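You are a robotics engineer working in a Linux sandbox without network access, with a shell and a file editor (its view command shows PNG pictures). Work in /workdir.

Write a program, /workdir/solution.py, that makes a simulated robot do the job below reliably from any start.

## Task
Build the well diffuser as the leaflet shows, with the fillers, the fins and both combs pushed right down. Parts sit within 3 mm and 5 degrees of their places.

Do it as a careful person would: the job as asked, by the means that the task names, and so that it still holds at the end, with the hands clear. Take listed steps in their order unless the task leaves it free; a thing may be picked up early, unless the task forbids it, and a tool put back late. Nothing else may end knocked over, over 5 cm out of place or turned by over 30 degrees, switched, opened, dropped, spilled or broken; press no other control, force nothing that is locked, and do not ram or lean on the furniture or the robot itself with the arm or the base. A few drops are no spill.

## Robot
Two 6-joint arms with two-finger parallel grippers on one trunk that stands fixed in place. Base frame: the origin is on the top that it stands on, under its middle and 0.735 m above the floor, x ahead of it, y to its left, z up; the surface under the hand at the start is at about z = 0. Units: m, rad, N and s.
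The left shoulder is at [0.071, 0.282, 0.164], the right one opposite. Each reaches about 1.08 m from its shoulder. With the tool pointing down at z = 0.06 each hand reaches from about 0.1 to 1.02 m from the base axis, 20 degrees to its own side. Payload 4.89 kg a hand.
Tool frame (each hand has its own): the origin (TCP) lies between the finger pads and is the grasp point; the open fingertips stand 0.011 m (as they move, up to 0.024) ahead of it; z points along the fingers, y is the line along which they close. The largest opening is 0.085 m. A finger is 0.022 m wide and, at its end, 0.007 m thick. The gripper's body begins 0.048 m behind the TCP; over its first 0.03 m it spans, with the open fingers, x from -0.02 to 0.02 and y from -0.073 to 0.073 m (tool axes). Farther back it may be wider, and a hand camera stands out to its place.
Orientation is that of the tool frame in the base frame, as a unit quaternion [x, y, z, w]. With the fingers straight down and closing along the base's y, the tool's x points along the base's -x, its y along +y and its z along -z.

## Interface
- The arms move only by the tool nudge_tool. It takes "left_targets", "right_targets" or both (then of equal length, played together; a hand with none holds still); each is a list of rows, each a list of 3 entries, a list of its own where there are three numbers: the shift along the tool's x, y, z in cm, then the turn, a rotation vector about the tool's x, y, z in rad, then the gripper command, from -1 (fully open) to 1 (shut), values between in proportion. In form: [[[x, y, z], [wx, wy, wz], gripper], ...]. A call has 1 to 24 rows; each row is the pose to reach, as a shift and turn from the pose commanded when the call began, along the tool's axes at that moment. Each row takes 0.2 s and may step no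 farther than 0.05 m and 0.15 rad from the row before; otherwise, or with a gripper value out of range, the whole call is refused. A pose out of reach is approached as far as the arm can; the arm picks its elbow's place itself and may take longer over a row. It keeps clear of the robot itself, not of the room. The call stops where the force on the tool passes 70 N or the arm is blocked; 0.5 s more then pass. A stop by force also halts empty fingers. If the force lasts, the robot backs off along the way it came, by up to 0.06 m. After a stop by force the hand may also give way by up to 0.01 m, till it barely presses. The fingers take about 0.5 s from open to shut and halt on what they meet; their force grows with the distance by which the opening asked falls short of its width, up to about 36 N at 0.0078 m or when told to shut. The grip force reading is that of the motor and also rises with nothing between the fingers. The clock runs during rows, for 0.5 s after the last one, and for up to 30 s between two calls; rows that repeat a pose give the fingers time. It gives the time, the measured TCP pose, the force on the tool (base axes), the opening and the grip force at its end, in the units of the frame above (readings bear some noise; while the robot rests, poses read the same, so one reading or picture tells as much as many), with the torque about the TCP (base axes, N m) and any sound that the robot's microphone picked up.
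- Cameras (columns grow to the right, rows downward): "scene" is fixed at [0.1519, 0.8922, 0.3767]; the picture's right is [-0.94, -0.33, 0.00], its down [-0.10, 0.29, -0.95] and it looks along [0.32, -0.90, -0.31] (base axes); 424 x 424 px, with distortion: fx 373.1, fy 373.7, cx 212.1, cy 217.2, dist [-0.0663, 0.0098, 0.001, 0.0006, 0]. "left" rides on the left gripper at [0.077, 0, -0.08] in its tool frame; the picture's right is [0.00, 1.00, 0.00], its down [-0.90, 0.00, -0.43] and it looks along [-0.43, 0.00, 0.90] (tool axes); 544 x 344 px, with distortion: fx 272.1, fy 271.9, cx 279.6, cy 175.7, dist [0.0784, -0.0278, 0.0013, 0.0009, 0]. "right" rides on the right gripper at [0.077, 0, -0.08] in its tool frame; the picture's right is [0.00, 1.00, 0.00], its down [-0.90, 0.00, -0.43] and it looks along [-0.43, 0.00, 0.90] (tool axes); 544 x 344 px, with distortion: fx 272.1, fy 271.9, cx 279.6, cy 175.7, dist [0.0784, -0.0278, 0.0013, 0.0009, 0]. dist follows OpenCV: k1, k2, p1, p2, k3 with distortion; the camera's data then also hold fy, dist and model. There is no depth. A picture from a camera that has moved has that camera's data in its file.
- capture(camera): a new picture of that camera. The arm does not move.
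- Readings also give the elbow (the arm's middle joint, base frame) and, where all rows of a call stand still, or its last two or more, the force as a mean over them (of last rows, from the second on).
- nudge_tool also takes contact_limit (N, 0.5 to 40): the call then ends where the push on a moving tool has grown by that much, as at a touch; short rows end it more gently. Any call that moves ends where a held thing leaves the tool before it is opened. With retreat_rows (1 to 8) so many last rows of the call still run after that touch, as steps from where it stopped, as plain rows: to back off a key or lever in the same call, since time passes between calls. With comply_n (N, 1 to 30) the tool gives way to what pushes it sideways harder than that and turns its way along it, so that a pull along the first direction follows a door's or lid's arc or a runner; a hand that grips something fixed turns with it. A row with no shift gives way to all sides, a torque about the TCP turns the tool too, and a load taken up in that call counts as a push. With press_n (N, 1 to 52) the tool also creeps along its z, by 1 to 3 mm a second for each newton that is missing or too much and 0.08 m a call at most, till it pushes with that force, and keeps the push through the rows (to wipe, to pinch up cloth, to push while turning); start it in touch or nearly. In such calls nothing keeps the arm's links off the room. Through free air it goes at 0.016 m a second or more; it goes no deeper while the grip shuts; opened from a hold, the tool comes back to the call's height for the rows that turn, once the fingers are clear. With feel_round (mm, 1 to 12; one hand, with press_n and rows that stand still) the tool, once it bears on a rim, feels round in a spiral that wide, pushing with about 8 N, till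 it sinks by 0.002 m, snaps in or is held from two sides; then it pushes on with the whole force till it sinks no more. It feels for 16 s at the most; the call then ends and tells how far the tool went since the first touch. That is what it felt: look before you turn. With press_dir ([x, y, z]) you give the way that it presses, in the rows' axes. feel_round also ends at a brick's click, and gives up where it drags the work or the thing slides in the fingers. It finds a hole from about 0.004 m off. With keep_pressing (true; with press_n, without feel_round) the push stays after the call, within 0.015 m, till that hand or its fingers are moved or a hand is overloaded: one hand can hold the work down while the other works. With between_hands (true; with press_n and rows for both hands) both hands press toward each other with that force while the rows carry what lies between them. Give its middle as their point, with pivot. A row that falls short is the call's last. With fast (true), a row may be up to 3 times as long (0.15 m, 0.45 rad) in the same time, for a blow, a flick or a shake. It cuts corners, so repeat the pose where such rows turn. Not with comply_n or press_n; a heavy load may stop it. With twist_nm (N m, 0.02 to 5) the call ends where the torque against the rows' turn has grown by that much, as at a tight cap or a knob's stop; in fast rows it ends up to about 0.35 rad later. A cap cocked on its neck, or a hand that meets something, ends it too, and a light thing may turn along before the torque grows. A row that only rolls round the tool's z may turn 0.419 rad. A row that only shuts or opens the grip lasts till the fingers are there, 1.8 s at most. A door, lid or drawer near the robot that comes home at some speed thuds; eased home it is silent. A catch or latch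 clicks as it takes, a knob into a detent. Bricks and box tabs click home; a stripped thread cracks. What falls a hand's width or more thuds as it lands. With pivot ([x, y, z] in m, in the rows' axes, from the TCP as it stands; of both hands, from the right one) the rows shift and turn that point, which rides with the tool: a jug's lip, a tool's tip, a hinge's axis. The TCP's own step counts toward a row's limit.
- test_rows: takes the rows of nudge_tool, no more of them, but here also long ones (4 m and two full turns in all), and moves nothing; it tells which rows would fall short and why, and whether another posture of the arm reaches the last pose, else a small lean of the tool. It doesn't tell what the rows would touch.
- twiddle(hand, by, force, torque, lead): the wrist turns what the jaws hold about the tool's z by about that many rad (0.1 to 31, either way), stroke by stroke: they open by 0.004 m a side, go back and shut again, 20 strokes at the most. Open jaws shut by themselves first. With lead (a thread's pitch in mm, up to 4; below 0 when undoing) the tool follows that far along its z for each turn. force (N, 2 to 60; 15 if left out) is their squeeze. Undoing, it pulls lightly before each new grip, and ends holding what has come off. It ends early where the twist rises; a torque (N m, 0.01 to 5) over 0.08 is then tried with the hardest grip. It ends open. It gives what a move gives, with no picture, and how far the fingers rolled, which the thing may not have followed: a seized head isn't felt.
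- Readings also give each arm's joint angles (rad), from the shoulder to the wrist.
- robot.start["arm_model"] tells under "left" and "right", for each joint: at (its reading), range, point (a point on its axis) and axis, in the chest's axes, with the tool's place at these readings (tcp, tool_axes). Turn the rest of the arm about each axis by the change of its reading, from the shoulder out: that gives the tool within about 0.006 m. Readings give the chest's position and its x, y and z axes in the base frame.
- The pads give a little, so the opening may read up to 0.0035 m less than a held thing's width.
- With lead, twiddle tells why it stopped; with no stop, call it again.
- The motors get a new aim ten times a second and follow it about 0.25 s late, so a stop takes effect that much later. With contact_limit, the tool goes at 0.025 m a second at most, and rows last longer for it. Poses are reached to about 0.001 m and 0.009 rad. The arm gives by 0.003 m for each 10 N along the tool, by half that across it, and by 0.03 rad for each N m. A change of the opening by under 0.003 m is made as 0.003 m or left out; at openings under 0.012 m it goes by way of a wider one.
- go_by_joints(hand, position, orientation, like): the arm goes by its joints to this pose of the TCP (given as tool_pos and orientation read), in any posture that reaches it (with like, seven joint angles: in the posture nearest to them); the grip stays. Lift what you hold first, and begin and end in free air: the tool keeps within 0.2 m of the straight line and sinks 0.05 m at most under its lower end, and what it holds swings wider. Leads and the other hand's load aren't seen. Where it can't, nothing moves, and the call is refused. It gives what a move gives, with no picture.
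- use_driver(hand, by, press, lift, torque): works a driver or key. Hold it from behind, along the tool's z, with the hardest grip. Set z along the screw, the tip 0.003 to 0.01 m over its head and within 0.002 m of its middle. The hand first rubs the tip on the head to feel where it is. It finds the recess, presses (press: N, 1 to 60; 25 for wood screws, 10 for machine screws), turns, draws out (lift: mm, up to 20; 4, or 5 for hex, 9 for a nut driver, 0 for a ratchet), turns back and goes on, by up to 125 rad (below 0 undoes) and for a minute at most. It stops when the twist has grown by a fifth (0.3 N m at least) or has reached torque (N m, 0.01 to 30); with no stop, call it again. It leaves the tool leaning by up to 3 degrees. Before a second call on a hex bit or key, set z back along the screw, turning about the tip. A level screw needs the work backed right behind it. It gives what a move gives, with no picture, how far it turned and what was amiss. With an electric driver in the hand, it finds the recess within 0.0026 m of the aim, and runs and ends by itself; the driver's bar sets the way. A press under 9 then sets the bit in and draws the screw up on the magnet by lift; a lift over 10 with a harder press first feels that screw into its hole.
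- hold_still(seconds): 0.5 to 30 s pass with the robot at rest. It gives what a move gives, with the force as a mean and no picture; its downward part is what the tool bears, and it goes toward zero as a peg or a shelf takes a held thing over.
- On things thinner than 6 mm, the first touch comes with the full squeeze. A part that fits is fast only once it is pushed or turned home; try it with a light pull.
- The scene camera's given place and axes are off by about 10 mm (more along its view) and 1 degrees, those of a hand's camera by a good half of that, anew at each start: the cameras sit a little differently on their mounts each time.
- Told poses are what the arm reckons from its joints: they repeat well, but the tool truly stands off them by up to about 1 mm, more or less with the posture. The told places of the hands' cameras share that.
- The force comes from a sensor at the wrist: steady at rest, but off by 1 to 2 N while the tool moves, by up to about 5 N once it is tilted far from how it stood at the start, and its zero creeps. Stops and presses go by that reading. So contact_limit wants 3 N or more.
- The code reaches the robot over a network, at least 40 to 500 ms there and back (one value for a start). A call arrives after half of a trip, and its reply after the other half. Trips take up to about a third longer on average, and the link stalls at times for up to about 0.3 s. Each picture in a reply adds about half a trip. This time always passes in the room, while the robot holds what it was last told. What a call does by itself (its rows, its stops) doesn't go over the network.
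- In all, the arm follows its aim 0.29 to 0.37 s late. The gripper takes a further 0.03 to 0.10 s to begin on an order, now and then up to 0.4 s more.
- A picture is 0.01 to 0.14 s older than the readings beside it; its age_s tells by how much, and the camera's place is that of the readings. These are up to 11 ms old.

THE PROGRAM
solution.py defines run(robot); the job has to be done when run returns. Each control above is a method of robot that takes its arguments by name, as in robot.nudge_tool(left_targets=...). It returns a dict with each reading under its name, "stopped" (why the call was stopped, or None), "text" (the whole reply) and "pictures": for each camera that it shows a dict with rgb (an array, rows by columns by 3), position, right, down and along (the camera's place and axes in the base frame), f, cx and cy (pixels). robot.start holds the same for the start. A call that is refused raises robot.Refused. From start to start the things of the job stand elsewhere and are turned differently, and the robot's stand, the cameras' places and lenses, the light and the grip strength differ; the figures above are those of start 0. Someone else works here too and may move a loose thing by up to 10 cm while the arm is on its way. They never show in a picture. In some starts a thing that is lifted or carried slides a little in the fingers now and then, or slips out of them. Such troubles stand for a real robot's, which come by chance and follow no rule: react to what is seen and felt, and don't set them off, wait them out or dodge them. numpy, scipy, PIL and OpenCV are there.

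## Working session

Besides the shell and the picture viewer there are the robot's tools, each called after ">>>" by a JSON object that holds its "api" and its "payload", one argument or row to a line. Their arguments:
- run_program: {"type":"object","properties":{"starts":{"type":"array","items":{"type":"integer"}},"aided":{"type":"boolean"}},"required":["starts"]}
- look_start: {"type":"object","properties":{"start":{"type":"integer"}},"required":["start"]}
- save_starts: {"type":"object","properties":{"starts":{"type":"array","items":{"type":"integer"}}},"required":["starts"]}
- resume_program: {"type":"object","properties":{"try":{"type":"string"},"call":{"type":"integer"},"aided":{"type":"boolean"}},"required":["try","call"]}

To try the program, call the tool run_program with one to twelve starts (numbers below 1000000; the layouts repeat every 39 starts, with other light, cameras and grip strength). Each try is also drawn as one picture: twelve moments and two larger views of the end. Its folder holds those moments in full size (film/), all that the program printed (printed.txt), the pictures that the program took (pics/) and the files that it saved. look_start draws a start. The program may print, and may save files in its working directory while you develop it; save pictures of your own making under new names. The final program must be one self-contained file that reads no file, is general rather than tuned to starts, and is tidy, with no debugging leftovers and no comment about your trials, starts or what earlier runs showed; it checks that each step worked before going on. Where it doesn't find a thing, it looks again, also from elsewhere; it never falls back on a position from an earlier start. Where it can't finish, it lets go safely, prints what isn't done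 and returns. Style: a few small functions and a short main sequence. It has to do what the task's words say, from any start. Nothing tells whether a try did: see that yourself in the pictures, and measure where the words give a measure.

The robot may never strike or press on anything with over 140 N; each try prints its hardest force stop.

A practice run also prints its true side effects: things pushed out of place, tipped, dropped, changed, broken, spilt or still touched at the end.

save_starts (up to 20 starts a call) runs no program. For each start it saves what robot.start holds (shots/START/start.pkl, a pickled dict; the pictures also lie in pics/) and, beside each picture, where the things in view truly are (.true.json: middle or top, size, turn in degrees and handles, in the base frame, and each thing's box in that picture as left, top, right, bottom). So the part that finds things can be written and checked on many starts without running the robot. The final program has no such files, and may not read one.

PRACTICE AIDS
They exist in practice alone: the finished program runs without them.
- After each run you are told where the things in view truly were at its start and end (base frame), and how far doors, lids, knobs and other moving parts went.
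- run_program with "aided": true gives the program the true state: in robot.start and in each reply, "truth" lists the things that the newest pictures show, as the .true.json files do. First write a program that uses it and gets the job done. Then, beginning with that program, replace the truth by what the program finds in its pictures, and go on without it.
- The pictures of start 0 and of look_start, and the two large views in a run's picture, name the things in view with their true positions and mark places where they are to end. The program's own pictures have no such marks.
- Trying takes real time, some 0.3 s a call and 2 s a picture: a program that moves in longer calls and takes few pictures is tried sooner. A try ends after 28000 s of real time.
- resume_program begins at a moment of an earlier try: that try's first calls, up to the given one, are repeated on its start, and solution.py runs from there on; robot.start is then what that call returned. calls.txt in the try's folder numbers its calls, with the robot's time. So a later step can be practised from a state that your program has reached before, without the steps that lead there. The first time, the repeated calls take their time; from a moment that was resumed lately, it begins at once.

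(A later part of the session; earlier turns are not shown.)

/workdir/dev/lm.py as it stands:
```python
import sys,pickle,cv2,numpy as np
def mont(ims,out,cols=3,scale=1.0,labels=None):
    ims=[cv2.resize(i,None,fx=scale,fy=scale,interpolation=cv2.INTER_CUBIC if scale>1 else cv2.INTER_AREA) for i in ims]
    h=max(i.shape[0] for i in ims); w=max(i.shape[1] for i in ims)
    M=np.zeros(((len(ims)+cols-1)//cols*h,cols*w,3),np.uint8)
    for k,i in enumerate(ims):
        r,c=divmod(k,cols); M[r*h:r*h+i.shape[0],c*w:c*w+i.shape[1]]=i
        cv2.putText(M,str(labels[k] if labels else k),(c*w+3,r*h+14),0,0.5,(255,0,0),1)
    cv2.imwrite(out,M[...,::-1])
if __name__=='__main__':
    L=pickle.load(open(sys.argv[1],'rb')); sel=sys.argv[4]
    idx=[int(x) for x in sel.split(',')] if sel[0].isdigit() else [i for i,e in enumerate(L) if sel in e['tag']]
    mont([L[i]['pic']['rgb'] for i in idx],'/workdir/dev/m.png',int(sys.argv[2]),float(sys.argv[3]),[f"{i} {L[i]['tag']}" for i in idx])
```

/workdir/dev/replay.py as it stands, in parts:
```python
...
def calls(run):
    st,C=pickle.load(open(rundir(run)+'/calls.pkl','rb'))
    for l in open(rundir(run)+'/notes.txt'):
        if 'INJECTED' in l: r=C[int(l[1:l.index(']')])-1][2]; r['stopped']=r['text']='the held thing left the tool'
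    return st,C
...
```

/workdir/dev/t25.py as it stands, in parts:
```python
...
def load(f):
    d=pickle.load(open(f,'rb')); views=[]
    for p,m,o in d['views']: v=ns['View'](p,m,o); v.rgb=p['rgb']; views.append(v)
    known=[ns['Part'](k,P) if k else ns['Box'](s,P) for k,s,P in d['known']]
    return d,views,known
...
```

>>> {"api": "run_program", "payload": {
  "starts": [100,101,102,103,104,105,106,107,108,109,110,111]
}}

```text
start 100: the program ran to its end; ended at 909 s after 633 calls; force stops 0; side effects: none; picture: runs/049_start100/film.png
truly, at the start (base frame, m): grooved backboard middle [0.347, 0.075, 0.016], turned -88.0 degrees; low well filler middle [0.212, 0.078, 0.012], turned 2.0 degrees; low well filler middle [0.146, -0.099, 0.012], turned -103.0 degrees; middling well filler middle [0.316, -0.227, 0.018], turned -82.0 degrees; middling well filler middle [0.381, -0.121, 0.018], turned -92.0 degrees; high well filler middle [0.456, -0.176, 0.024], turned -94.0 degrees; plywood fin middle [0.338, 0.513, 0.045], turned 12.0 degrees; plywood fin middle [0.344, 0.486, 0.045], turned 12.0 degrees; plywood fin middle [0.35, 0.459, 0.045], turned 12.0 degrees; plywood fin middle [0.355, 0.431, 0.045], turned 12.0 degrees; plywood fin middle [0.361, 0.404, 0.045], turned 12.0 degrees; plywood fin middle [0.367, 0.376, 0.045], turned 12.0 degrees; plywood fin middle [0.372, 0.349, 0.045], turned 12.0 degrees; plywood fin middle [0.378, 0.322, 0.045], turned 12.0 degrees; walnut comb middle [0.215, -0.3, 0.04], turned -10.0 degrees; walnut comb middle [0.209, -0.335, 0.04], turned -10.0 degrees
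truly, at the end (base frame, m): grooved backboard middle [0.347, 0.075, 0.016], turned -87.0 degrees; low well filler middle [0.351, -0.027, 0.03], turned 92.0 degrees; low well filler middle [0.342, 0.177, 0.03], turned -88.0 degrees; middling well filler middle [0.345, 0.109, 0.036], turned -88.0 degrees; middling well filler middle [0.348, 0.041, 0.036], turned -88.0 degrees; high well filler middle [0.346, 0.075, 0.042], turned -88.0 degrees; plywood fin middle [0.342, 0.194, 0.045], turned 2.0 degrees; plywood fin middle [0.343, 0.16, 0.045], turned 2.0 degrees; plywood fin middle [0.345, 0.126, 0.045], turned 2.0 degrees; plywood fin middle [0.346, 0.092, 0.045], turned 2.0 degrees; plywood fin middle [0.348, 0.058, 0.045], turned 2.0 degrees; plywood fin middle [0.349, 0.024, 0.045], turned 2.0 degrees; plywood fin middle [0.351, -0.01, 0.045], turned 2.0 degrees; plywood fin middle [0.352, -0.044, 0.045], turned 2.0 degrees; walnut comb middle [0.401, 0.077, 0.05], turned -87.0 degrees; walnut comb middle [0.293, 0.073, 0.05], turned 93.0 degrees

start 101: the program ran to its end; ended at 1105 s after 699 calls; force stops 0; side effects: none; picture: runs/049_start101/film.png
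truly, at the start (base frame, m): grooved backboard middle [0.266, 0.123, 0.016], turned -166.0 degrees; low well filler middle [0.244, -0.029, 0.012], turned 98.0 degrees; low well filler middle [0.291, -0.143, 0.012], turned -81.0 degrees; middling well filler middle [0.318, -0.225, 0.018], turned -106.0 degrees; middling well filler middle [0.391, -0.076, 0.018], turned -13.0 degrees; high well filler middle [0.43, -0.205, 0.024], turned 26.0 degrees; plywood fin middle [0.448, 0.496, 0.045], turned 3.0 degrees; plywood fin middle [0.45, 0.468, 0.045], turned 3.0 degrees; plywood fin middle [0.451, 0.44, 0.045], turned 3.0 degrees; plywood fin middle [0.453, 0.412, 0.045], turned 3.0 degrees; plywood fin middle [0.455, 0.384, 0.045], turned 3.0 degrees; plywood fin middle [0.457, 0.356, 0.045], turned 3.0 degrees; plywood fin middle [0.458, 0.328, 0.045], turned 3.0 degrees; plywood fin middle [0.46, 0.301, 0.045], turned 3.0 degrees; walnut comb middle [0.293, -0.33, 0.04], turned -19.0 degrees; walnut comb middle [0.282, -0.364, 0.04], turned -19.0 degrees
truly, at the end (base frame, m): grooved backboard middle [0.268, 0.121, 0.016], turned -166.0 degrees; low well filler middle [0.169, 0.096, 0.03], turned 14.0 degrees; low well filler middle [0.367, 0.145, 0.03], turned -166.0 degrees; middling well filler middle [0.301, 0.128, 0.036], turned 14.0 degrees; middling well filler middle [0.235, 0.112, 0.036], turned 14.0 degrees; high well filler middle [0.267, 0.12, 0.042], turned -166.0 degrees; plywood fin middle [0.383, 0.149, 0.045], turned -76.0 degrees; plywood fin middle [0.35, 0.141, 0.045], turned -76.0 degrees; plywood fin middle [0.317, 0.133, 0.045], turned -76.0 degrees; plywood fin middle [0.284, 0.125, 0.045], turned -76.0 degrees; plywood fin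 middle [0.251, 0.116, 0.045], turned -76.0 degrees; plywood fin middle [0.218, 0.108, 0.045], turned -76.0 degrees; plywood fin middle [0.185, 0.1, 0.045], turned -76.0 degrees; plywood fin middle [0.152, 0.092, 0.045], turned -76.0 degrees; walnut comb middle [0.28, 0.068, 0.05], turned 14.0 degrees; walnut comb middle [0.254, 0.173, 0.05], turned 14.0 degrees

start 102: the program ran to its end; ended at 1028 s after 677 calls; force stops 0; side effects: none; picture: runs/049_start102/film.png
truly, at the start (base frame, m): grooved backboard middle [0.307, 0.043, 0.016], turned 97.0 degrees; low well filler middle [0.099, -0.107, 0.012], turned -130.0 degrees; middling well filler middle [0.098, -0.249, 0.018], turned -102.0 degrees; middling well filler middle [0.41, -0.166, 0.018], turned -78.0 degrees; high well filler middle [0.403, -0.253, 0.024], turned -98.0 degrees; plywood fin middle [0.28, 0.457, 0.045], turned -3.0 degrees; plywood fin middle [0.279, 0.429, 0.045], turned -3.0 degrees; plywood fin middle [0.278, 0.401, 0.045], turned -3.0 degrees; plywood fin middle [0.276, 0.373, 0.045], turned -3.0 degrees; plywood fin middle [0.275, 0.345, 0.045], turned -3.0 degrees; plywood fin middle [0.274, 0.317, 0.045], turned -3.0 degrees; plywood fin middle [0.272, 0.289, 0.045], turned -3.0 degrees; plywood fin middle [0.271, 0.261, 0.045], turned -3.0 degrees; walnut comb middle [0.307, -0.357, 0.04], turned -1.0 degrees; walnut comb middle [0.307, -0.393, 0.04], turned -1.0 degrees; leaflet middle [0.591, 0.051, 0.133], turned -88.0 degrees
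truly, at the end (base frame, m): grooved backboard middle [0.308, 0.042, 0.016], turned 96.0 degrees; low well filler middle [0.318, -0.059, 0.03], turned -84.0 degrees; low well filler middle [0.297, 0.144, 0.03], turned 96.0 degrees; middling well filler middle [0.304, 0.076, 0.036], turned -84.0 degrees; middling well filler middle [0.311, 0.008, 0.036], turned -84.0 degrees; high well filler middle [0.307, 0.042, 0.042], turned -84.0 degrees; plywood fin middle [0.295, 0.161, 0.045], turned -174.0 degrees; plywood fin middle [0.299, 0.127, 0.045], turned -174.0 degrees; plywood fin middle [0.302, 0.093, 0.045], turned -174.0 degrees; plywood fin middle [0.306, 0.059, 0.045], turned -174.0 degrees; plywood fin middle [0.309, 0.026, 0.045], turned -174.0 degrees; plywood fin middle [0.313, -0.008, 0.045], turned -174.0 degrees; plywood fin middle [0.317, -0.042, 0.045], turned 6.0 degrees; plywood fin middle [0.32, -0.076, 0.045], turned 6.0 degrees; walnut comb middle [0.361, 0.048, 0.05], turned -84.0 degrees; walnut comb middle [0.254, 0.037, 0.05], turned -84.0 degrees

start 103: the program ran to its end; ended at 1058 s after 713 calls; force stops 0; side effects: none; picture: runs/049_start103/film.png
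truly, at the start (base frame, m): grooved backboard middle [0.236, 0.053, 0.016], turned 23.0 degrees; low well filler middle [0.295, -0.217, 0.012], turned -90.0 degrees; middling well filler middle [0.235, -0.271, 0.018], turned -101.0 degrees; middling well filler middle [0.349, -0.12, 0.018], turned -72.0 degrees; high well filler middle [0.439, -0.237, 0.024], turned -105.0 degrees; plywood fin middle [0.429, 0.424, 0.045], turned -4.0 degrees; plywood fin middle [0.427, 0.396, 0.045], turned -4.0 degrees; plywood fin middle [0.425, 0.368, 0.045], turned -4.0 degrees; plywood fin middle [0.423, 0.34, 0.045], turned -4.0 degrees; plywood fin middle [0.421, 0.312, 0.045], turned -4.0 degrees; plywood fin middle [0.419, 0.284, 0.045], turned -4.0 degrees; plywood fin middle [0.416, 0.256, 0.045], turned -4.0 degrees; plywood fin middle [0.414, 0.228, 0.045], turned -4.0 degrees; walnut comb middle [0.327, -0.344, 0.04], turned 3.0 degrees; walnut comb middle [0.329, -0.38, 0.04], turned 3.0 degrees; leaflet middle [0.637, 0.079, 0.133], turned -97.0 degrees
truly, at the end (base frame, m): grooved backboard middle [0.233, 0.057, 0.016], turned 23.0 degrees; low well filler middle [0.139, 0.016, 0.03], turned 23.0 degrees; low well filler middle [0.327, 0.097, 0.03], turned 23.0 degrees; middling well filler middle [0.264, 0.07, 0.036], turned 23.0 degrees; middling well filler middle [0.202, 0.043, 0.036], turned 23.0 degrees; high well filler middle [0.233, 0.056, 0.042], turned 23.0 degrees; plywood fin middle [0.342, 0.104, 0.045], turned -67.0 degrees; plywood fin middle [0.311, 0.091, 0.045], turned -67.0 degrees; plywood fin middle [0.279, 0.077, 0.045], turned -67.0 degrees; plywood fin middle [0.248, 0.064, 0.045], turned -67.0 degrees; plywood fin middle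 [0.217, 0.05, 0.045], turned -67.0 degrees; plywood fin middle [0.186, 0.037, 0.045], turned -67.0 degrees; plywood fin middle [0.154, 0.023, 0.045], turned -67.0 degrees; plywood fin middle [0.123, 0.01, 0.045], turned -67.0 degrees; walnut comb middle [0.254, 0.007, 0.05], turned -157.0 degrees; walnut comb middle [0.211, 0.106, 0.05], turned -157.0 degrees

start 104: the program ran to its end; ended at 1226 s after 819 calls; force stops 0; side effects: none; picture: runs/049_start104/film.png
truly, at the start (base frame, m): grooved backboard middle [0.226, -0.005, 0.016], turned 4.0 degrees; low well filler middle [0.225, -0.127, 0.012], turned -99.0 degrees; low well filler middle [-0.002, -0.143, 0.012], turned -79.0 degrees; middling well filler middle [0.1, -0.276, 0.018], turned -110.0 degrees; middling well filler middle [0.348, -0.157, 0.018], turned 6.0 degrees; high well filler middle [0.261, -0.206, 0.024], turned -113.0 degrees; plywood fin middle [0.288, 0.45, 0.045], turned 14.0 degrees; plywood fin middle [0.294, 0.423, 0.045], turned 14.0 degrees; plywood fin middle [0.301, 0.396, 0.045], turned 14.0 degrees; plywood fin middle [0.308, 0.369, 0.045], turned 14.0 degrees; plywood fin middle [0.315, 0.341, 0.045], turned 14.0 degrees; plywood fin middle [0.322, 0.314, 0.045], turned 14.0 degrees; plywood fin middle [0.328, 0.287, 0.045], turned 14.0 degrees; plywood fin middle [0.335, 0.26, 0.045], turned 14.0 degrees; walnut comb middle [0.328, -0.346, 0.04], turned -7.0 degrees; walnut comb middle [0.324, -0.382, 0.04], turned -7.0 degrees
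truly, at the end (base frame, m): grooved backboard middle [0.225, -0.008, 0.016], turned 4.0 degrees; low well filler middle [0.123, -0.015, 0.03], turned -176.0 degrees; low well filler middle [0.327, 0.0, 0.03], turned 4.0 degrees; middling well filler middle [0.259, -0.005, 0.036], turned 4.0 degrees; middling well filler middle [0.191, -0.01, 0.036], turned 4.0 degrees; high well filler middle [0.225, -0.007, 0.042], turned 4.0 degrees; plywood fin middle [0.343, 0.002, 0.045], turned -86.0 degrees; plywood fin middle [0.309, -0.001, 0.045], turned 94.0 degrees; plywood fin middle [0.275, -0.003, 0.045], turned -86.0 degrees; plywood fin middle [0.242, -0.006, 0.045], turned -86.0 degrees; plywood fin middle [0.208, -0.009, 0.045], turned -86.0 degrees; plywood fin middle [0.174, -0.011, 0.045], turned -86.0 degrees; plywood fin middle [0.14, -0.014, 0.045], turned -86.0 degrees; plywood fin middle [0.106, -0.017, 0.045], turned -86.0 degrees; walnut comb middle [0.229, -0.061, 0.05], turned -176.0 degrees; walnut comb middle [0.221, 0.046, 0.05], turned -176.0 degrees

start 105: the program ran to its end; ended at 6 s after 18 calls; force stops 0; side effects: none; picture: runs/049_start105/film.png
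truly, at the start (base frame, m): grooved backboard middle [0.214, 0.072, 0.016], turned -13.0 degrees; low well filler middle [0.265, -0.082, 0.012], turned -91.0 degrees; low well filler middle [0.133, -0.095, 0.012], turned -121.0 degrees; middling well filler middle [0.11, -0.213, 0.018], turned -97.0 degrees; middling well filler middle [0.376, -0.139, 0.018], turned 104.0 degrees; high well filler middle [0.297, -0.213, 0.024], turned -99.0 degrees; plywood fin middle [0.314, 0.492, 0.045], turned -10.0 degrees; plywood fin middle [0.309, 0.464, 0.045], turned -10.0 degrees; plywood fin middle [0.304, 0.437, 0.045], turned -10.0 degrees; plywood fin middle [0.299, 0.409, 0.045], turned -10.0 degrees; plywood fin middle [0.294, 0.382, 0.045], turned -10.0 degrees; plywood fin middle [0.289, 0.354, 0.045], turned -10.0 degrees; plywood fin middle [0.284, 0.326, 0.045], turned -10.0 degrees; plywood fin middle [0.279, 0.299, 0.045], turned -10.0 degrees; walnut comb middle [0.311, -0.325, 0.04], turned -29.0 degrees; walnut comb middle [0.293, -0.357, 0.04], turned -29.0 degrees
truly, at the end (base frame, m): grooved backboard middle [0.214, 0.072, 0.016], turned -13.0 degrees; low well filler middle [0.265, -0.082, 0.012], turned -91.0 degrees; low well filler middle [0.133, -0.095, 0.012], turned -121.0 degrees; middling well filler middle [0.11, -0.213, 0.018], turned -97.0 degrees; middling well filler middle [0.376, -0.139, 0.018], turned 104.0 degrees; high well filler middle [0.297, -0.213, 0.024], turned -99.0 degrees; plywood fin middle [0.314, 0.492, 0.045], turned -10.0 degrees; plywood fin middle [0.309, 0.464, 0.045], turned -10.0 degrees; plywood fin middle [0.304, 0.437, 0.045], turned -10.0 degrees; plywood fin middle [0.299, 0.409, 0.045], turned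 -10.0 degrees; plywood fin middle [0.294, 0.382, 0.045], turned -10.0 degrees; plywood fin middle [0.289, 0.354, 0.045], turned -10.0 degrees; plywood fin middle [0.284, 0.326, 0.045], turned -10.0 degrees; plywood fin middle [0.279, 0.299, 0.045], turned -10.0 degrees; walnut comb middle [0.311, -0.325, 0.04], turned -29.0 degrees; walnut comb middle [0.293, -0.357, 0.04], turned -29.0 degrees
Not finished: the left arm cannot make room. Still to go in: low filler, low filler, middling filler, middling filler, high filler, fin, fin, fin, fin, fin, fin, fin, fin, comb, comb

start 106: the program ran to its end; ended at 1032 s after 660 calls; force stops 0; side effects: none; picture: runs/049_start106/film.png
truly, at the start (base frame, m): grooved backboard middle [0.268, 0.141, 0.016], turned 8.0 degrees; low well filler middle [0.343, -0.028, 0.012], turned -62.0 degrees; middling well filler middle [0.444, -0.11, 0.018], turned -98.0 degrees; high well filler middle [0.409, -0.242, 0.024], turned -82.0 degrees; plywood fin middle [0.473, 0.515, 0.045], turned -9.0 degrees; plywood fin middle [0.469, 0.487, 0.045], turned -9.0 degrees; plywood fin middle [0.464, 0.46, 0.045], turned -9.0 degrees; plywood fin middle [0.459, 0.432, 0.045], turned -9.0 degrees; plywood fin middle [0.455, 0.404, 0.045], turned -9.0 degrees; plywood fin middle [0.45, 0.377, 0.045], turned -9.0 degrees; plywood fin middle [0.446, 0.349, 0.045], turned -9.0 degrees; plywood fin middle [0.441, 0.322, 0.045], turned -9.0 degrees; walnut comb middle [0.302, -0.32, 0.04], turned -9.0 degrees; walnut comb middle [0.297, -0.356, 0.04], turned -9.0 degrees; leaflet middle [0.618, 0.068, 0.133], turned -93.0 degrees; slotted fin holder middle [0.457, 0.418, 0.013], turned -99.0 degrees
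truly, at the end (base frame, m): grooved backboard middle [0.268, 0.143, 0.016], turned 8.0 degrees; low well filler middle [0.167, 0.128, 0.03], turned -172.0 degrees; low well filler middle [0.369, 0.157, 0.03], turned 8.0 degrees; middling well filler middle [0.301, 0.147, 0.036], turned -172.0 degrees; middling well filler middle [0.234, 0.137, 0.036], turned 8.0 degrees; high well filler middle [0.268, 0.142, 0.042], turned 8.0 degrees; plywood fin middle [0.386, 0.16, 0.045], turned -82.0 degrees; plywood fin middle [0.352, 0.155, 0.045], turned -82.0 degrees; plywood fin middle [0.318, 0.15, 0.045], turned -82.0 degrees; plywood fin middle [0.285, 0.145, 0.045], turned -82.0 degrees; plywood fin middle [0.251, 0.141, 0.045], turned -82.0 degrees; plywood fin middle [0.217, 0.136, 0.045], turned -82.0 degrees; plywood fin middle [0.184, 0.131, 0.045], turned -82.0 degrees; plywood fin middle [0.15, 0.126, 0.045], turned -82.0 degrees; walnut comb middle [0.275, 0.089, 0.05], turned 8.0 degrees; walnut comb middle [0.26, 0.196, 0.05], turned -172.0 degrees

start 107: the program ran to its end; ended at 1072 s after 660 calls; force stops 0; side effects: none; picture: runs/049_start107/film.png
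truly, at the start (base frame, m): grooved backboard middle [0.222, 0.041, 0.016], turned 138.0 degrees; low well filler middle [0.218, -0.139, 0.012], turned -91.0 degrees; low well filler middle [0.241, -0.233, 0.012], turned -120.0 degrees; middling well filler middle [0.118, -0.258, 0.018], turned -127.0 degrees; middling well filler middle [0.385, -0.162, 0.018], turned -105.0 degrees; high well filler middle [0.364, -0.235, 0.024], turned -88.0 degrees; plywood fin middle [0.412, 0.415, 0.045], turned -29.0 degrees; plywood fin middle [0.398, 0.391, 0.045], turned -29.0 degrees; plywood fin middle [0.384, 0.366, 0.045], turned -29.0 degrees; plywood fin middle [0.371, 0.342, 0.045], turned -29.0 degrees; plywood fin middle [0.357, 0.317, 0.045], turned -29.0 degrees; plywood fin middle [0.343, 0.293, 0.045], turned -29.0 degrees; plywood fin middle [0.33, 0.268, 0.045], turned -29.0 degrees; plywood fin middle [0.316, 0.244, 0.045], turned -29.0 degrees; walnut comb middle [0.336, -0.349, 0.04], turned -17.0 degrees; walnut comb middle [0.325, -0.384, 0.04], turned -17.0 degrees
truly, at the end (base frame, m): grooved backboard middle [0.221, 0.04, 0.016], turned 138.0 degrees; low well filler middle [0.297, -0.028, 0.03], turned 138.0 degrees; low well filler middle [0.145, 0.108, 0.03], turned -42.0 degrees; middling well filler middle [0.196, 0.063, 0.036], turned 138.0 degrees; middling well filler middle [0.246, 0.017, 0.036], turned -42.0 degrees; high well filler middle [0.221, 0.04, 0.042], turned -42.0 degrees; plywood fin middle [0.133, 0.12, 0.045], turned -132.0 degrees; plywood fin middle [0.158, 0.097, 0.045], turned -132.0 degrees; plywood fin middle [0.184, 0.074, 0.045], turned -132.0 degrees; plywood fin middle [0.209, 0.052, 0.045], turned -132.0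 degrees; plywood fin middle [0.234, 0.029, 0.045], turned -132.0 degrees; plywood fin middle [0.259, 0.006, 0.045], turned -132.0 degrees; plywood fin middle [0.284, -0.017, 0.045], turned -132.0 degrees; plywood fin middle [0.31, -0.04, 0.045], turned -132.0 degrees; walnut comb middle [0.257, 0.08, 0.05], turned 138.0 degrees; walnut comb middle [0.185, 0.0, 0.05], turned -42.0 degrees

start 108: the program ran to its end; ended at 1004 s after 644 calls; force stops 0; side effects: none; picture: runs/049_start108/film.png
truly, at the start (base frame, m): grooved backboard middle [0.213, 0.116, 0.016], turned -90.0 degrees; low well filler middle [0.411, 0.013, 0.012], turned -90.0 degrees; middling well filler middle [0.273, -0.232, 0.018], turned -86.0 degrees; middling well filler middle [0.458, -0.067, 0.018], turned -82.0 degrees; high well filler middle [0.424, -0.218, 0.024], turned -128.0 degrees; plywood fin middle [0.418, 0.42, 0.045], turned -8.0 degrees; plywood fin middle [0.414, 0.393, 0.045], turned -8.0 degrees; plywood fin middle [0.41, 0.365, 0.045], turned -8.0 degrees; plywood fin middle [0.406, 0.337, 0.045], turned -8.0 degrees; plywood fin middle [0.402, 0.31, 0.045], turned -8.0 degrees; plywood fin middle [0.398, 0.282, 0.045], turned -8.0 degrees; plywood fin middle [0.394, 0.254, 0.045], turned -8.0 degrees; plywood fin middle [0.39, 0.227, 0.045], turned -8.0 degrees; walnut comb middle [0.424, -0.329, 0.04], turned 19.0 degrees; walnut comb middle [0.436, -0.363, 0.04], turned 19.0 degrees; leaflet middle [0.65, -0.005, 0.133], turned -97.0 degrees
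truly, at the end (base frame, m): grooved backboard middle [0.21, 0.117, 0.016], turned -90.0 degrees; low well filler middle [0.211, 0.219, 0.03], turned -90.0 degrees; low well filler middle [0.21, 0.015, 0.03], turned -90.0 degrees; middling well filler middle [0.21, 0.151, 0.036], turned -90.0 degrees; middling well filler middle [0.21, 0.083, 0.036], turned -90.0 degrees; high well filler middle [0.21, 0.117, 0.042], turned -90.0 degrees; plywood fin middle [0.211, 0.236, 0.045], turned 180.0 degrees; plywood fin middle [0.211, 0.202, 0.045], turned 0.0 degrees; plywood fin middle [0.211, 0.168, 0.045], turned 0.0 degrees; plywood fin middle [0.211, 0.134, 0.045], turned 0.0 degrees; plywood fin middle [0.21, 0.1, 0.045], turned 0.0 degrees; plywood fin middle [0.21, 0.066, 0.045], turned 0.0 degrees; plywood fin middle [0.21, 0.032, 0.045], turned 0.0 degrees; plywood fin middle [0.21, -0.002, 0.045], turned 0.0 degrees; walnut comb middle [0.264, 0.116, 0.05], turned 90.0 degrees; walnut comb middle [0.156, 0.117, 0.05], turned 90.0 degrees

start 109: the program ran to its end; ended at 1104 s after 669 calls; force stops 0; side effects: none; picture: runs/049_start109/film.png
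truly, at the start (base frame, m): grooved backboard middle [0.314, 0.114, 0.016], turned -152.0 degrees; low well filler middle [0.344, -0.14, 0.012], turned -89.0 degrees; middling well filler middle [0.214, -0.231, 0.018], turned -84.0 degrees; middling well filler middle [0.441, -0.064, 0.018], turned -81.0 degrees; high well filler middle [0.521, -0.198, 0.024], turned -96.0 degrees; plywood fin middle [0.342, 0.512, 0.045], turned -4.0 degrees; plywood fin middle [0.34, 0.484, 0.045], turned -4.0 degrees; plywood fin middle [0.339, 0.456, 0.045], turned -4.0 degrees; plywood fin middle [0.337, 0.428, 0.045], turned -4.0 degrees; plywood fin middle [0.335, 0.4, 0.045], turned -4.0 degrees; plywood fin middle [0.333, 0.372, 0.045], turned -4.0 degrees; plywood fin middle [0.331, 0.344, 0.045], turned -4.0 degrees; plywood fin middle [0.329, 0.316, 0.045], turned -4.0 degrees; walnut comb middle [0.294, -0.304, 0.04], turned -2.0 degrees; walnut comb middle [0.293, -0.34, 0.04], turned -2.0 degrees; leaflet middle [0.635, 0.165, 0.133], turned -95.0 degrees
truly, at the end (base frame, m): grooved backboard middle [0.313, 0.118, 0.016], turned -152.0 degrees; low well filler middle [0.223, 0.07, 0.03], turned 28.0 degrees; low well filler middle [0.403, 0.165, 0.03], turned 28.0 degrees; middling well filler middle [0.343, 0.134, 0.036], turned 28.0 degrees; middling well filler middle [0.283, 0.102, 0.036], turned 28.0 degrees; high well filler middle [0.313, 0.118, 0.042], turned 28.0 degrees; plywood fin middle [0.418, 0.174, 0.045], turned -62.0 degrees; plywood fin middle [0.388, 0.158, 0.045], turned -62.0 degrees; plywood fin middle [0.358, 0.142, 0.045], turned -62.0 degrees; plywood fin middle [0.328, 0.126, 0.045], turned -62.0 degrees; plywood fin middle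 [0.298, 0.11, 0.045], turned -62.0 degrees; plywood fin middle [0.268, 0.094, 0.045], turned -62.0 degrees; plywood fin middle [0.238, 0.078, 0.045], turned -62.0 degrees; plywood fin middle [0.208, 0.062, 0.045], turned -62.0 degrees; walnut comb middle [0.338, 0.07, 0.05], turned 28.0 degrees; walnut comb middle [0.288, 0.166, 0.05], turned -152.0 degrees

start 110: the program ran to its end; ended at 884 s after 633 calls; force stops 0; side effects: none; picture: runs/049_start110/film.png
truly, at the start (base frame, m): grooved backboard middle [0.371, 0.025, 0.016], turned 28.0 degrees; low well filler middle [0.291, -0.147, 0.012], turned -94.0 degrees; low well filler middle [0.233, -0.202, 0.012], turned -97.0 degrees; middling well filler middle [0.371, -0.259, 0.018], turned -95.0 degrees; middling well filler middle [0.479, -0.158, 0.018], turned -99.0 degrees; high well filler middle [0.508, -0.241, 0.024], turned -76.0 degrees; plywood fin middle [0.258, 0.449, 0.045], turned 28.0 degrees; plywood fin middle [0.271, 0.424, 0.045], turned 28.0 degrees; plywood fin middle [0.284, 0.4, 0.045], turned 28.0 degrees; plywood fin middle [0.298, 0.375, 0.045], turned 28.0 degrees; plywood fin middle [0.311, 0.35, 0.045], turned 28.0 degrees; plywood fin middle [0.324, 0.325, 0.045], turned 28.0 degrees; plywood fin middle [0.337, 0.301, 0.045], turned 28.0 degrees; plywood fin middle [0.35, 0.276, 0.045], turned 28.0 degrees; walnut comb middle [0.417, -0.359, 0.04], turned 3.0 degrees; walnut comb middle [0.418, -0.395, 0.04], turned 3.0 degrees
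truly, at the end (base frame, m): grooved backboard middle [0.371, 0.023, 0.016], turned 29.0 degrees; low well filler middle [0.282, -0.026, 0.03], turned 29.0 degrees; low well filler middle [0.461, 0.071, 0.03], turned 28.0 degrees; middling well filler middle [0.401, 0.039, 0.036], turned 28.0 degrees; middling well filler middle [0.341, 0.007, 0.036], turned 28.0 degrees; high well filler middle [0.371, 0.023, 0.042], turned 28.0 degrees; plywood fin middle [0.476, 0.08, 0.045], turned 118.0 degrees; plywood fin middle [0.446, 0.064, 0.045], turned 118.0 degrees; plywood fin middle [0.416, 0.048, 0.045], turned -62.0 degrees; plywood fin middle [0.386, 0.032, 0.045], turned -61.0 degrees; plywood fin middle [0.356, 0.015, 0.045], turned -61.0 degrees; plywood fin middle [0.326, -0.001, 0.045], turned -61.0 degrees; plywood fin middle [0.296, -0.017, 0.045], turned -62.0 degrees; plywood fin middle [0.266, -0.033, 0.045], turned -61.0 degrees; walnut comb middle [0.397, -0.024, 0.05], turned 29.0 degrees; walnut comb middle [0.345, 0.071, 0.05], turned 29.0 degrees

start 111: the program ran to its end; ended at 1021 s after 728 calls; force stops 0; side effects: none; picture: runs/049_start111/film.png
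truly, at the start (base frame, m): grooved backboard middle [0.351, 0.073, 0.016], turned 176.0 degrees; low well filler middle [0.237, -0.134, 0.012], turned -104.0 degrees; low well filler middle [0.196, -0.21, 0.012], turned -95.0 degrees; middling well filler middle [0.263, -0.274, 0.018], turned -95.0 degrees; middling well filler middle [0.408, -0.075, 0.018], turned -105.0 degrees; high well filler middle [0.488, -0.189, 0.024], turned 119.0 degrees; plywood fin middle [0.363, 0.4, 0.045], turned -20.0 degrees; plywood fin middle [0.353, 0.374, 0.045], turned -20.0 degrees; plywood fin middle [0.344, 0.348, 0.045], turned -20.0 degrees; plywood fin middle [0.335, 0.321, 0.045], turned -20.0 degrees; plywood fin middle [0.325, 0.295, 0.045], turned -20.0 degrees; plywood fin middle [0.316, 0.268, 0.045], turned -20.0 degrees; plywood fin middle [0.306, 0.242, 0.045], turned -20.0 degrees; plywood fin middle [0.297, 0.216, 0.045], turned -20.0 degrees; walnut comb middle [0.397, -0.379, 0.04], turned 19.0 degrees; walnut comb middle [0.409, -0.413, 0.04], turned 19.0 degrees
truly, at the end (base frame, m): grooved backboard middle [0.351, 0.069, 0.016], turned 176.0 degrees; low well filler middle [0.453, 0.061, 0.03], turned -4.0 degrees; low well filler middle [0.249, 0.076, 0.03], turned -4.0 degrees; middling well filler middle [0.317, 0.071, 0.036], turned -4.0 degrees; middling well filler middle [0.385, 0.066, 0.036], turned -4.0 degrees; high well filler middle [0.352, 0.068, 0.042], turned 176.0 degrees; plywood fin middle [0.233, 0.078, 0.045], turned -94.0 degrees; plywood fin middle [0.267, 0.075, 0.045], turned -94.0 degrees; plywood fin middle [0.301, 0.073, 0.045], turned -94.0 degrees; plywood fin middle [0.335, 0.07, 0.045], turned -94.0 degrees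; plywood fin middle [0.368, 0.068, 0.045], turned -94.0 degrees; plywood fin middle [0.402, 0.065, 0.045], turned -94.0 degrees; plywood fin middle [0.436, 0.063, 0.045], turned -94.0 degrees; plywood fin middle [0.47, 0.06, 0.045], turned -94.0 degrees; walnut comb middle [0.356, 0.123, 0.05], turned -4.0 degrees; walnut comb middle [0.347, 0.015, 0.05], turned -4.0 degrees
```

```bash
cd /workdir; python3 dev/g.py 049; for d in runs/049*; do tail -1 $d/notes.txt | cut -c1-30; done | tr '\n' ';'
```

```text
049_start100 takes 15 ends>=0.69 seat [0.82 1.3  0.8  0.79 0.95] board>=0.69 inhand  arms lrrrrllllllllll 
049_start101 takes 17 ends>=0.64 seat [1.32 1.1  2.2  0.77 0.87] board>=0.68 inhand  arms lrrrrrllllllllrll 
     [158] felt False off [ 0.2 0.1 -3.1] [-0.1 0. 0.7]
     [186] felt False off [-0.6 1.1 -1.5] [-0.5 0. -0.1]
     [571] felt False off [ 3.1 1.8 -0.7] [-0.5 -1.2 3.5]
     [616] TEXT stopped in row 5 (left hand): the held thing left the tool; the commanded pose is now the measured one
     [616] DROPPED comb [ 0.214 -0.3 0.203]
     [646] stray 0.913 [ 0.27 -0.36 0.04] [-0.002 0.003 1. ]
049_start102 takes 15 ends>=0.76 seat [1.63 1.3  0.8  0.8  0.91] board>=0.76 inhand  arms rrrlrllllllllrr 
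049_start103 takes 17 ends>=0.62 seat [1.   1.5  1.4  0.82 0.88] board>=0.58 inhand  arms rrrrrrrllllllllrr 
     [192] TEXT stopped in row 3 (right hand): the held thing left the tool; the commanded pose is now the measured one
     [192] DROPPED high filler [ 0.439 -0.236 0.086]
     [218] stray 1.24 [ 0.44 -0.235 0.024] [-0. -0. 1.]
     [519] fed False left 9.6
049_start104 takes 17 ends>=0.63 seat [1.42 1.6  2.   0.8  0.88] board>=0.58 inhand  arms rrrrlrrllllllllrr 
     [79] TEXT stopped in row 19 (right hand): the held thing left the tool; the commanded pose is now the measured one
     [79] DROPPED low filler [ 0.123 -0.004 0.08 ]
     [103] stray 0.879 [ 0.152 -0.001 0.033] [-0.008 -0.991 0.135]
     [134] move ended True [-0. 0. 0.]
     [303] TEXT stopped in row 8 (right hand): the held thing left the tool; the commanded pose is now the measured one
     [303] DROPPED high filler [ 0.252 -0.152 0.146]
     [329] stray 1.14 [ 0.256 -0.173 0.024] [-0. 0. 1.]
     [348] felt False off [0.7 0.1 5.1] [0.5 1.1 4.5]
049_start105 takes 0 ends>=9.00 seat  board>=9.00 inhand  arms  t make room. Still to go in: low filler, low filler, middling filler, middling filler, high filler, fin, fin, fin, fin, fin, fin, fin, fin, comb, comb
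049_start106 takes 16 ends>=0.63 seat [0.7  1.5  1.1  0.85 0.94] board>=0.59 inhand  arms lrrrrrllllllllrr 
049_start107 takes 16 ends>=0.66 seat [0.88 1.2  1.9  0.82 0.94] board>=0.78 inhand  arms rrrrrrllllllllrr 
     [57] pinch False [ -0.5 0.7 -14.9] [ 0.2 -0.1 0.1]
049_start108 takes 15 ends>=0.57 seat [2.08 1.4  2.   0.8  0.87] board>=0.69 inhand  arms rlrrrllllllllrr 
049_start109 takes 16 ends>=0.69 seat [1.13 2.   1.4  0.85 0.91] board>=0.71 inhand  arms rrrrrlllllllllrr 
     [271] TEXT stopped in row 4 (left hand): the held thing left the tool; the commanded pose is now the measured one
     [271] DROPPED fin [0.321 0.356 0.196]
     [297] stray 0.852 [0.33 0.373 0.045] [ 0.001 -0.003 1. ]
049_start110 takes 15 ends>=0.60 seat [1.16 2.   1.7  0.78 0.87] board>=0.66 inhand  arms rrrrrllllllllrr 
049_start111 takes 17 ends>=0.66 seat [1.87 2.5  1.7  0.8  0.89] board>=0.77 inhand  arms rrrrrllllllllllrr 
     [432] TEXT stopped in row 3 (left hand): the held thing left the tool; the commanded pose is now the measured one
     [432] DROPPED fin [0.329 0.353 0.111]
     [458] stray 0.88 [0.342 0.348 0.046] [0.001 0.001 1. ]
     [469] TEXT stopped in row 3 (left hand): the held thing left the tool; the commanded pose is now the measured one
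     [469] DROPPED fin [0.327 0.354 0.111]
     [495] stray 0.869 [0.341 0.348 0.046] [ 0.003 -0. 1. ]
[633] board 0.903 outline 1 [-;[699] board 0.855 outline 2 [ ;[677] board 0.904 outline 1 [-;[713] board 0.86 outline 3 [-1;[819] board 0.865 outline 1 [ ;;[660] board 0.827 outline 1 [ ;[660] board 0.873 outline 0 [ ;[644] board 0.852 outline 1 [0;[669] board 0.877 outline 3 [1;[633] board 0.871 outline 3 [ ;[728] board 0.88 outline 1 [ 0;
```

```bash
cd /workdir/dev; python3 -c "
from replay import *
st,C=calls('049_start105')
print(st['text'][:900]); print(st['arm_model']['left']['point'][0])
for i,(n,kw,r) in enumerate(C,1): print(i,n,list(kw)[0],len(list(kw.values())[0]),r['text'][:330].replace('\n',' | ') if isinstance(r,dict) else r)
" | head -40 | cut -c1-420
```

```text
time: 0.0
left_tool_pos: [0.3322, 0.7606, 0.4394]
left_orientation: [0.0, 1.0, -0.001, 0.0]
left_ft_force: [0.0, 0.0, 0.0]
left_torque: [0.0, 0.0, 0.0]
left_grip_width: 0.0851
left_grasp_force: 0.0
left_joint angles: [2.555, -1.229, 0.0, 0.93, -0.297, 1.573, 2.555]
left_elbow: [0.39, 0.6469, 0.307]
right_tool_pos: [0.4738, -0.0238, 0.2945]
right_orientation: [-0.001, 1.0, -0.001, 0.001]
right_ft_force: [0.0, 0.0, 0.0]
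right_torque: [0.0, 0.0, 0.0]
right_grip_width: 0.0851
right_grasp_force: 0.0
right_joint angles: [0.529, 0.161, 0.0, 1.531, 1.691, 1.573, 0.527]
right_elbow: [0.115, -0.38, 0.584]
chest position: [0.0001, 0.0002, 0.1639]
chest axes: [[1.0, -0.0004, 0.0], [0.0004, 1.0, 0.0], [0.0, 0.0, 1.0]]
[0.06, 0.42, 0.0]
1 test_rows right_targets 5 every row is in reach
2 nudge_tool right_targets 11 time: 3.1 | left_tool_pos: [0.3318, 0.7607, 0.4395] | left_orientation: [0.0, 1.0, -0.001, 0.0] | left_ft_force: [0.4, -0.3, 0.2] | left_torque: [0.03, 0.07, 0.01] | left_grip_width: 0.0851 | left_grasp_force: 0.1 | left_joint angles: [2.555, -1.229, 0.0, 0.93, -0.297, 1.573, 2.555] | left_elbow: [0.39, 0.6469, 0.307] | right_tool_pos: [0.52, -0.
3 test_rows left_targets 7 left hand would fall short: row 3, 4, 5, 6, 7 (row 3: joint 1 at its end (1 is at the shoulder); short by 0.055 m and 0.035 rad; another posture of the arm reaches the last pose)
4 test_rows left_targets 10 left hand would fall short: row 3, 4, 5, 6, 7, 8, 9, 10 (row 3: joint 1 at its end (1 is at the shoulder); short by 0.1 m and 0.052 rad; another posture of the arm reaches the last pose)
5 test_rows left_targets 7 left hand would fall short: row 3, 4, 5, 6, 7 (row 3: joint 1 at its end (1 is at the shoulder); short by 0.113 m and 0.209 rad; another posture of the arm reaches the last pose)
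6 test_rows left_targets 11 left hand would fall short: row 3, 4, 5, 6, 7, 8, 9, 10, 11 (row 3: joint 1 at its end (1 is at the shoulder); short by 0.1 m and 0.052 rad; another posture of the arm reaches the last pose)
7 test_rows left_targets 5 left hand would fall short: row 3, 4, 5 (row 3: joint 6 at its end (1 is at the shoulder); short by 0.011 m and 0.279 rad; another posture of the arm reaches the last pose)
8 test_rows left_targets 15 left hand would fall short: row 3, 4, 5, 6, 7, 8, 9, 10, 11, 12, 13, 14, 15 (row 3: joint 1 at its end (1 is at the shoulder); short by 0.1 m and 0.052 rad; another posture of the arm reaches the last pose)
9 test_rows left_targets 5 left hand would fall short: row 3, 4, 5 (row 3: joint 6 at its end (1 is at the shoulder); short by 0.011 m and 0.279 rad; another posture of the arm reaches the last pose)
10 test_rows left_targets 15 left hand would fall short: row 3, 4, 5, 6, 7, 8, 9, 10, 11, 12, 13, 14, 15 (row 3: joint 1 at its end (1 is at the shoulder); short by 0.105 m and 0.052 rad; another posture of the arm reaches the last pose)
11 test_rows left_targets 5 left hand would fall short: row 3, 4, 5 (row 3: joint 6 at its end (1 is at the shoulder); short by 0.011 m and 0.279 rad; another posture of the arm reaches the last pose)
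12 test_rows left_targets 15 left hand would fall short: row 3, 4, 5, 6, 7, 8, 9, 10, 11, 12, 13, 14, 15 (row 3: joint 1 at its end (1 is at the shoulder); short by 0.099 m and 0.052 rad; another posture of the arm reaches the last pose)
13 test_rows left_targets 5 left hand would fall short: row 3, 4, 5 (row 3: joint 6 at its end (1 is at the shoulder); short by 0.011 m and 0.279 rad; another posture of the arm reaches the last pose)
14 test_rows left_targets 15 left hand would fall short: row 3, 4, 5, 6, 7, 8, 9, 10, 11, 12, 13, 14, 15 (row 3: joint 1 at its end (1 is at the shoulder); short by 0.1 m and 0.052 rad; another posture of the arm reaches the last pose)
15 test_rows left_targets 5 left hand would fall short: row 3, 4, 5 (row 3: joint 6 at its end (1 is at the shoulder); short by 0.011 m and 0.279 rad; another posture of the arm reaches the last pose)
16 test_rows left_targets 15 left hand would fall short: row 3, 4, 5, 6, 7, 8, 9, 10, 11, 12, 13, 14, 15 (row 3: joint 1 at its end (1 is at the shoulder); short by 0.105 m and 0.052 rad; another posture of the arm reaches the last pose)
17 test_rows left_targets 5 left hand would fall short: row 3, 4, 5 (row 3: joint 6 at its end (1 is at the shoulder); short by 0.011 m and 0.279 rad; another posture of the arm reaches the last pose)
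18 test_rows left_targets 15 left hand would fall short: row 3, 4, 5, 6, 7, 8, 9, 10, 11, 12, 13, 14, 15 (row 3: joint 1 at its end (1 is at the shoulder); short by 0.099 m and 0.052 rad; another posture of the arm reaches the last pose)
```

```bash
cd /workdir/dev; python3 -c "
from replay import *
import glob
seen={}
for f in sorted(glob.glob('/workdir/shots/*/start.pkl')): seen[int(f.split('/')[-2])]=pickle.load(open(f,'rb'))
for d in sorted(glob.glob('/workdir/runs/04[89]_*')): seen[int(d.split('start')[-1])]=pickle.load(open(d+'/calls.pkl','rb'))[0]
print(sorted(seen))
for s in ('left','right'):
    J=np.array([st[s+'_joint angles'] for k,st in seen.items() if k!=105]); P=np.array([st[s+'_tool_pos'] for k,st in seen.items() if k!=105]); print(s,J.min(0),J.max(0),P.min(0),P.max(0))
    print([ (k,np.round(st[s+'_tool_pos'],2).tolist()) for k,st in seen.items() if abs(st[s+'_tool_pos'][1])>0.55])
st=seen[105]
for s in ('left','right'):
  m=st['arm_model'][s]; print({k:np.round(v,3).tolist() for k,v in m.items()})
m=seen[0]['arm_model']['left']; print({k:np.round(v,3).tolist() for k,v in m.items()})
"; ls ../runs/049_start105/film ../runs/049_start105/pics
```

```text
[0, 1, 2, 3, 4, 5, 6, 7, 8, 9, 10, 11, 12, 13, 14, 15, 16, 17, 18, 19, 20, 21, 22, 23, 24, 25, 26, 27, 28, 29, 30, 31, 32, 33, 34, 35, 36, 37, 38, 40, 42, 44, 45, 50, 58, 59, 62, 63, 69, 71, 74, 100, 101, 102, 103, 104, 105, 106, 107, 108, 109, 110, 111]
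left [-1.57 -0.74  0.    1.34  1.46  1.57 -1.57] [0.69 0.4  0.   2.2  1.84 1.57 0.69] [ 0.19 -0.05  0.22] [0.68 1.06 0.35]
[(16, [0.31, 0.75, 0.29]), (22, [0.34, 0.74, 0.26]), (6, [0.19, 1.06, 0.22]), (45, [0.49, 0.63, 0.33]), (100, [0.35, 0.74, 0.29]), (105, [0.33, 0.76, 0.44]), (109, [0.34, 0.76, 0.35])]
right [-1.67 -0.29  0.    1.27  1.55  1.57 -1.67] [0.69 0.35 0.   1.99 1.82 1.57 0.69] [ 0.16 -0.81  0.24] [0.63 0.09 0.35]
[(10, [0.35, -0.74, 0.26]), (19, [0.16, -0.8, 0.28]), (58, [0.17, -0.81, 0.28])]
../runs/049_start105/film:
00_0s.png
01_0s.png
02_0s.png
03_5s.png
04_5s.png
05_5s.png
06_5s.png
07_5s.png
08_5s.png
09_6s.png
10_6s.png
11_6s.png

../runs/049_start105/pics:
000_left.json
000_left.png
000_right.json
000_right.png
000_scene.json
000_scene.pngTraceback (most recent call last):
  File "<string>", line 13, in <module>
    m=st['arm_model'][s]; print({k:np.round(v,3).tolist() for k,v in m.items()})
                                   ~~~~~~~~^^^^^
    return _wrapfunc(a, 'round', decimals=decimals, out=out)
    return _wrapit(obj, method, *args, **kwds)
    result = getattr(arr, method)(*args, **kwds)
numpy._core._exceptions._UFuncOutputCastingError: Cannot cast ufunc 'multiply' output from dtype('float64') to dtype('bool') with casting rule 'same_kind'
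```

View /workdir/runs/049_start105/film.png

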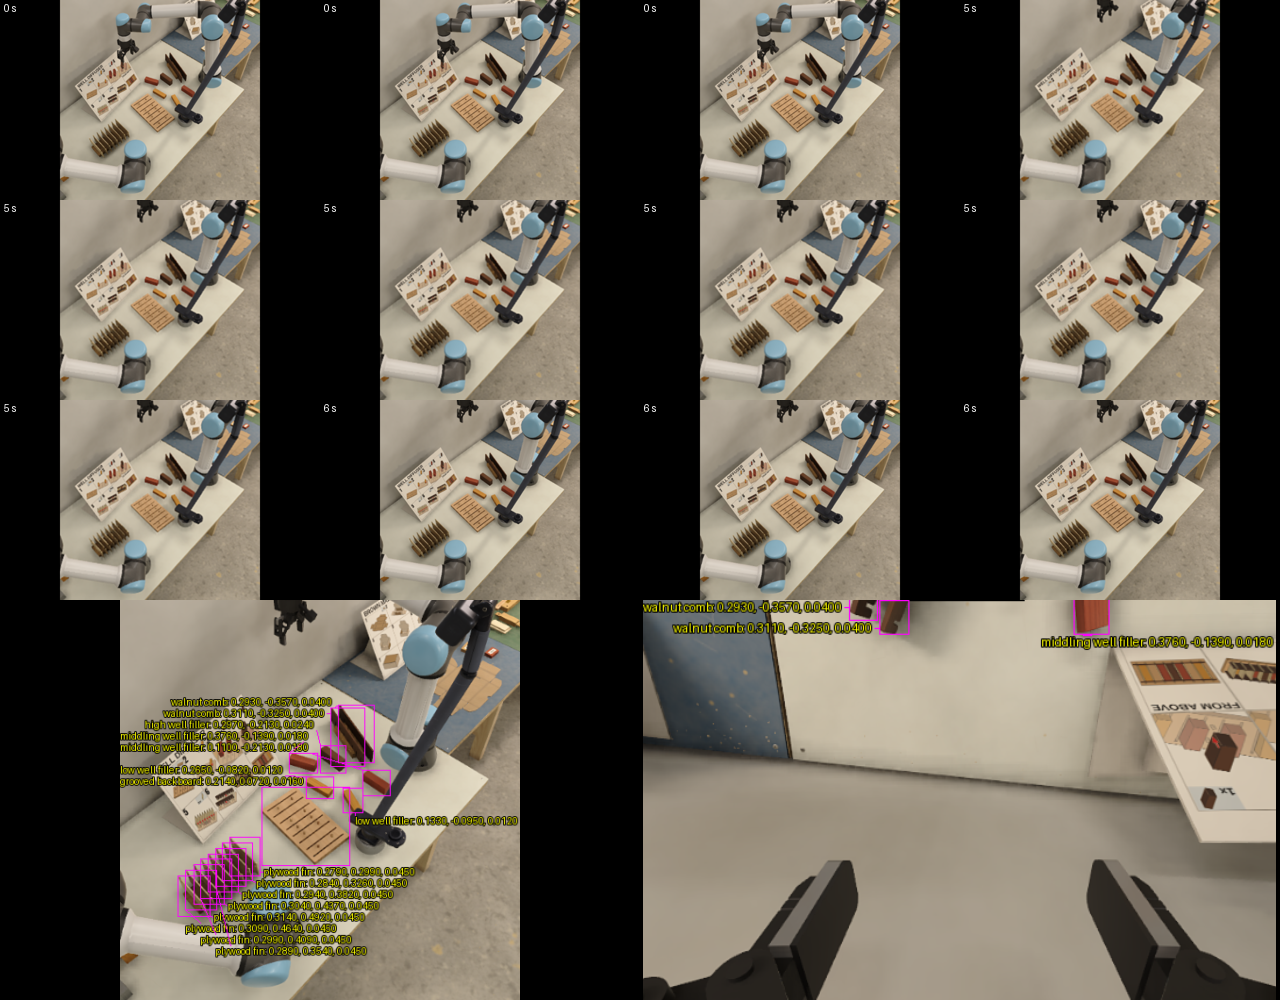

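>>> {"api": "save_starts", "payload": {
  "starts": [200,201,202,203,204,205,206,207,208,209,210,211,212,213,214,215,216,217,218,219]
}}

```text
shots/200: start.pkl, pics/000_scene.true.json, pics/000_right.true.json, pics/000_left.true.json
shots/201: start.pkl, pics/000_scene.true.json, pics/000_right.true.json, pics/000_left.true.json
shots/202: start.pkl, pics/000_scene.true.json, pics/000_right.true.json, pics/000_left.true.json
shots/203: start.pkl, pics/000_scene.true.json, pics/000_right.true.json, pics/000_left.true.json
shots/204: start.pkl, pics/000_scene.true.json, pics/000_right.true.json, pics/000_left.true.json
shots/205: start.pkl, pics/000_scene.true.json, pics/000_right.true.json, pics/000_left.true.json
shots/206: start.pkl, pics/000_scene.true.json, pics/000_right.true.json, pics/000_left.true.json
shots/207: start.pkl, pics/000_scene.true.json, pics/000_right.true.json, pics/000_left.true.json
shots/208: start.pkl, pics/000_scene.true.json, pics/000_right.true.json, pics/000_left.true.json
shots/209: start.pkl, pics/000_scene.true.json, pics/000_right.true.json, pics/000_left.true.json
shots/210: start.pkl, pics/000_scene.true.json, pics/000_right.true.json, pics/000_left.true.json
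shots/211: start.pkl, pics/000_scene.true.json, pics/000_right.true.json, pics/000_left.true.json
shots/212: start.pkl, pics/000_scene.true.json, pics/000_right.true.json, pics/000_left.true.json
shots/213: start.pkl, pics/000_scene.true.json, pics/000_right.true.json, pics/000_left.true.json
shots/214: start.pkl, pics/000_scene.true.json, pics/000_right.true.json, pics/000_left.true.json
shots/215: start.pkl, pics/000_scene.true.json, pics/000_right.true.json, pics/000_left.true.json
shots/216: start.pkl, pics/000_scene.true.json, pics/000_right.true.json, pics/000_left.true.json
shots/217: start.pkl, pics/000_scene.true.json, pics/000_right.true.json, pics/000_left.true.json
shots/218: start.pkl, pics/000_scene.true.json, pics/000_right.true.json, pics/000_left.true.json
shots/219: start.pkl, pics/000_scene.true.json, pics/000_right.true.json, pics/000_left.true.json
```

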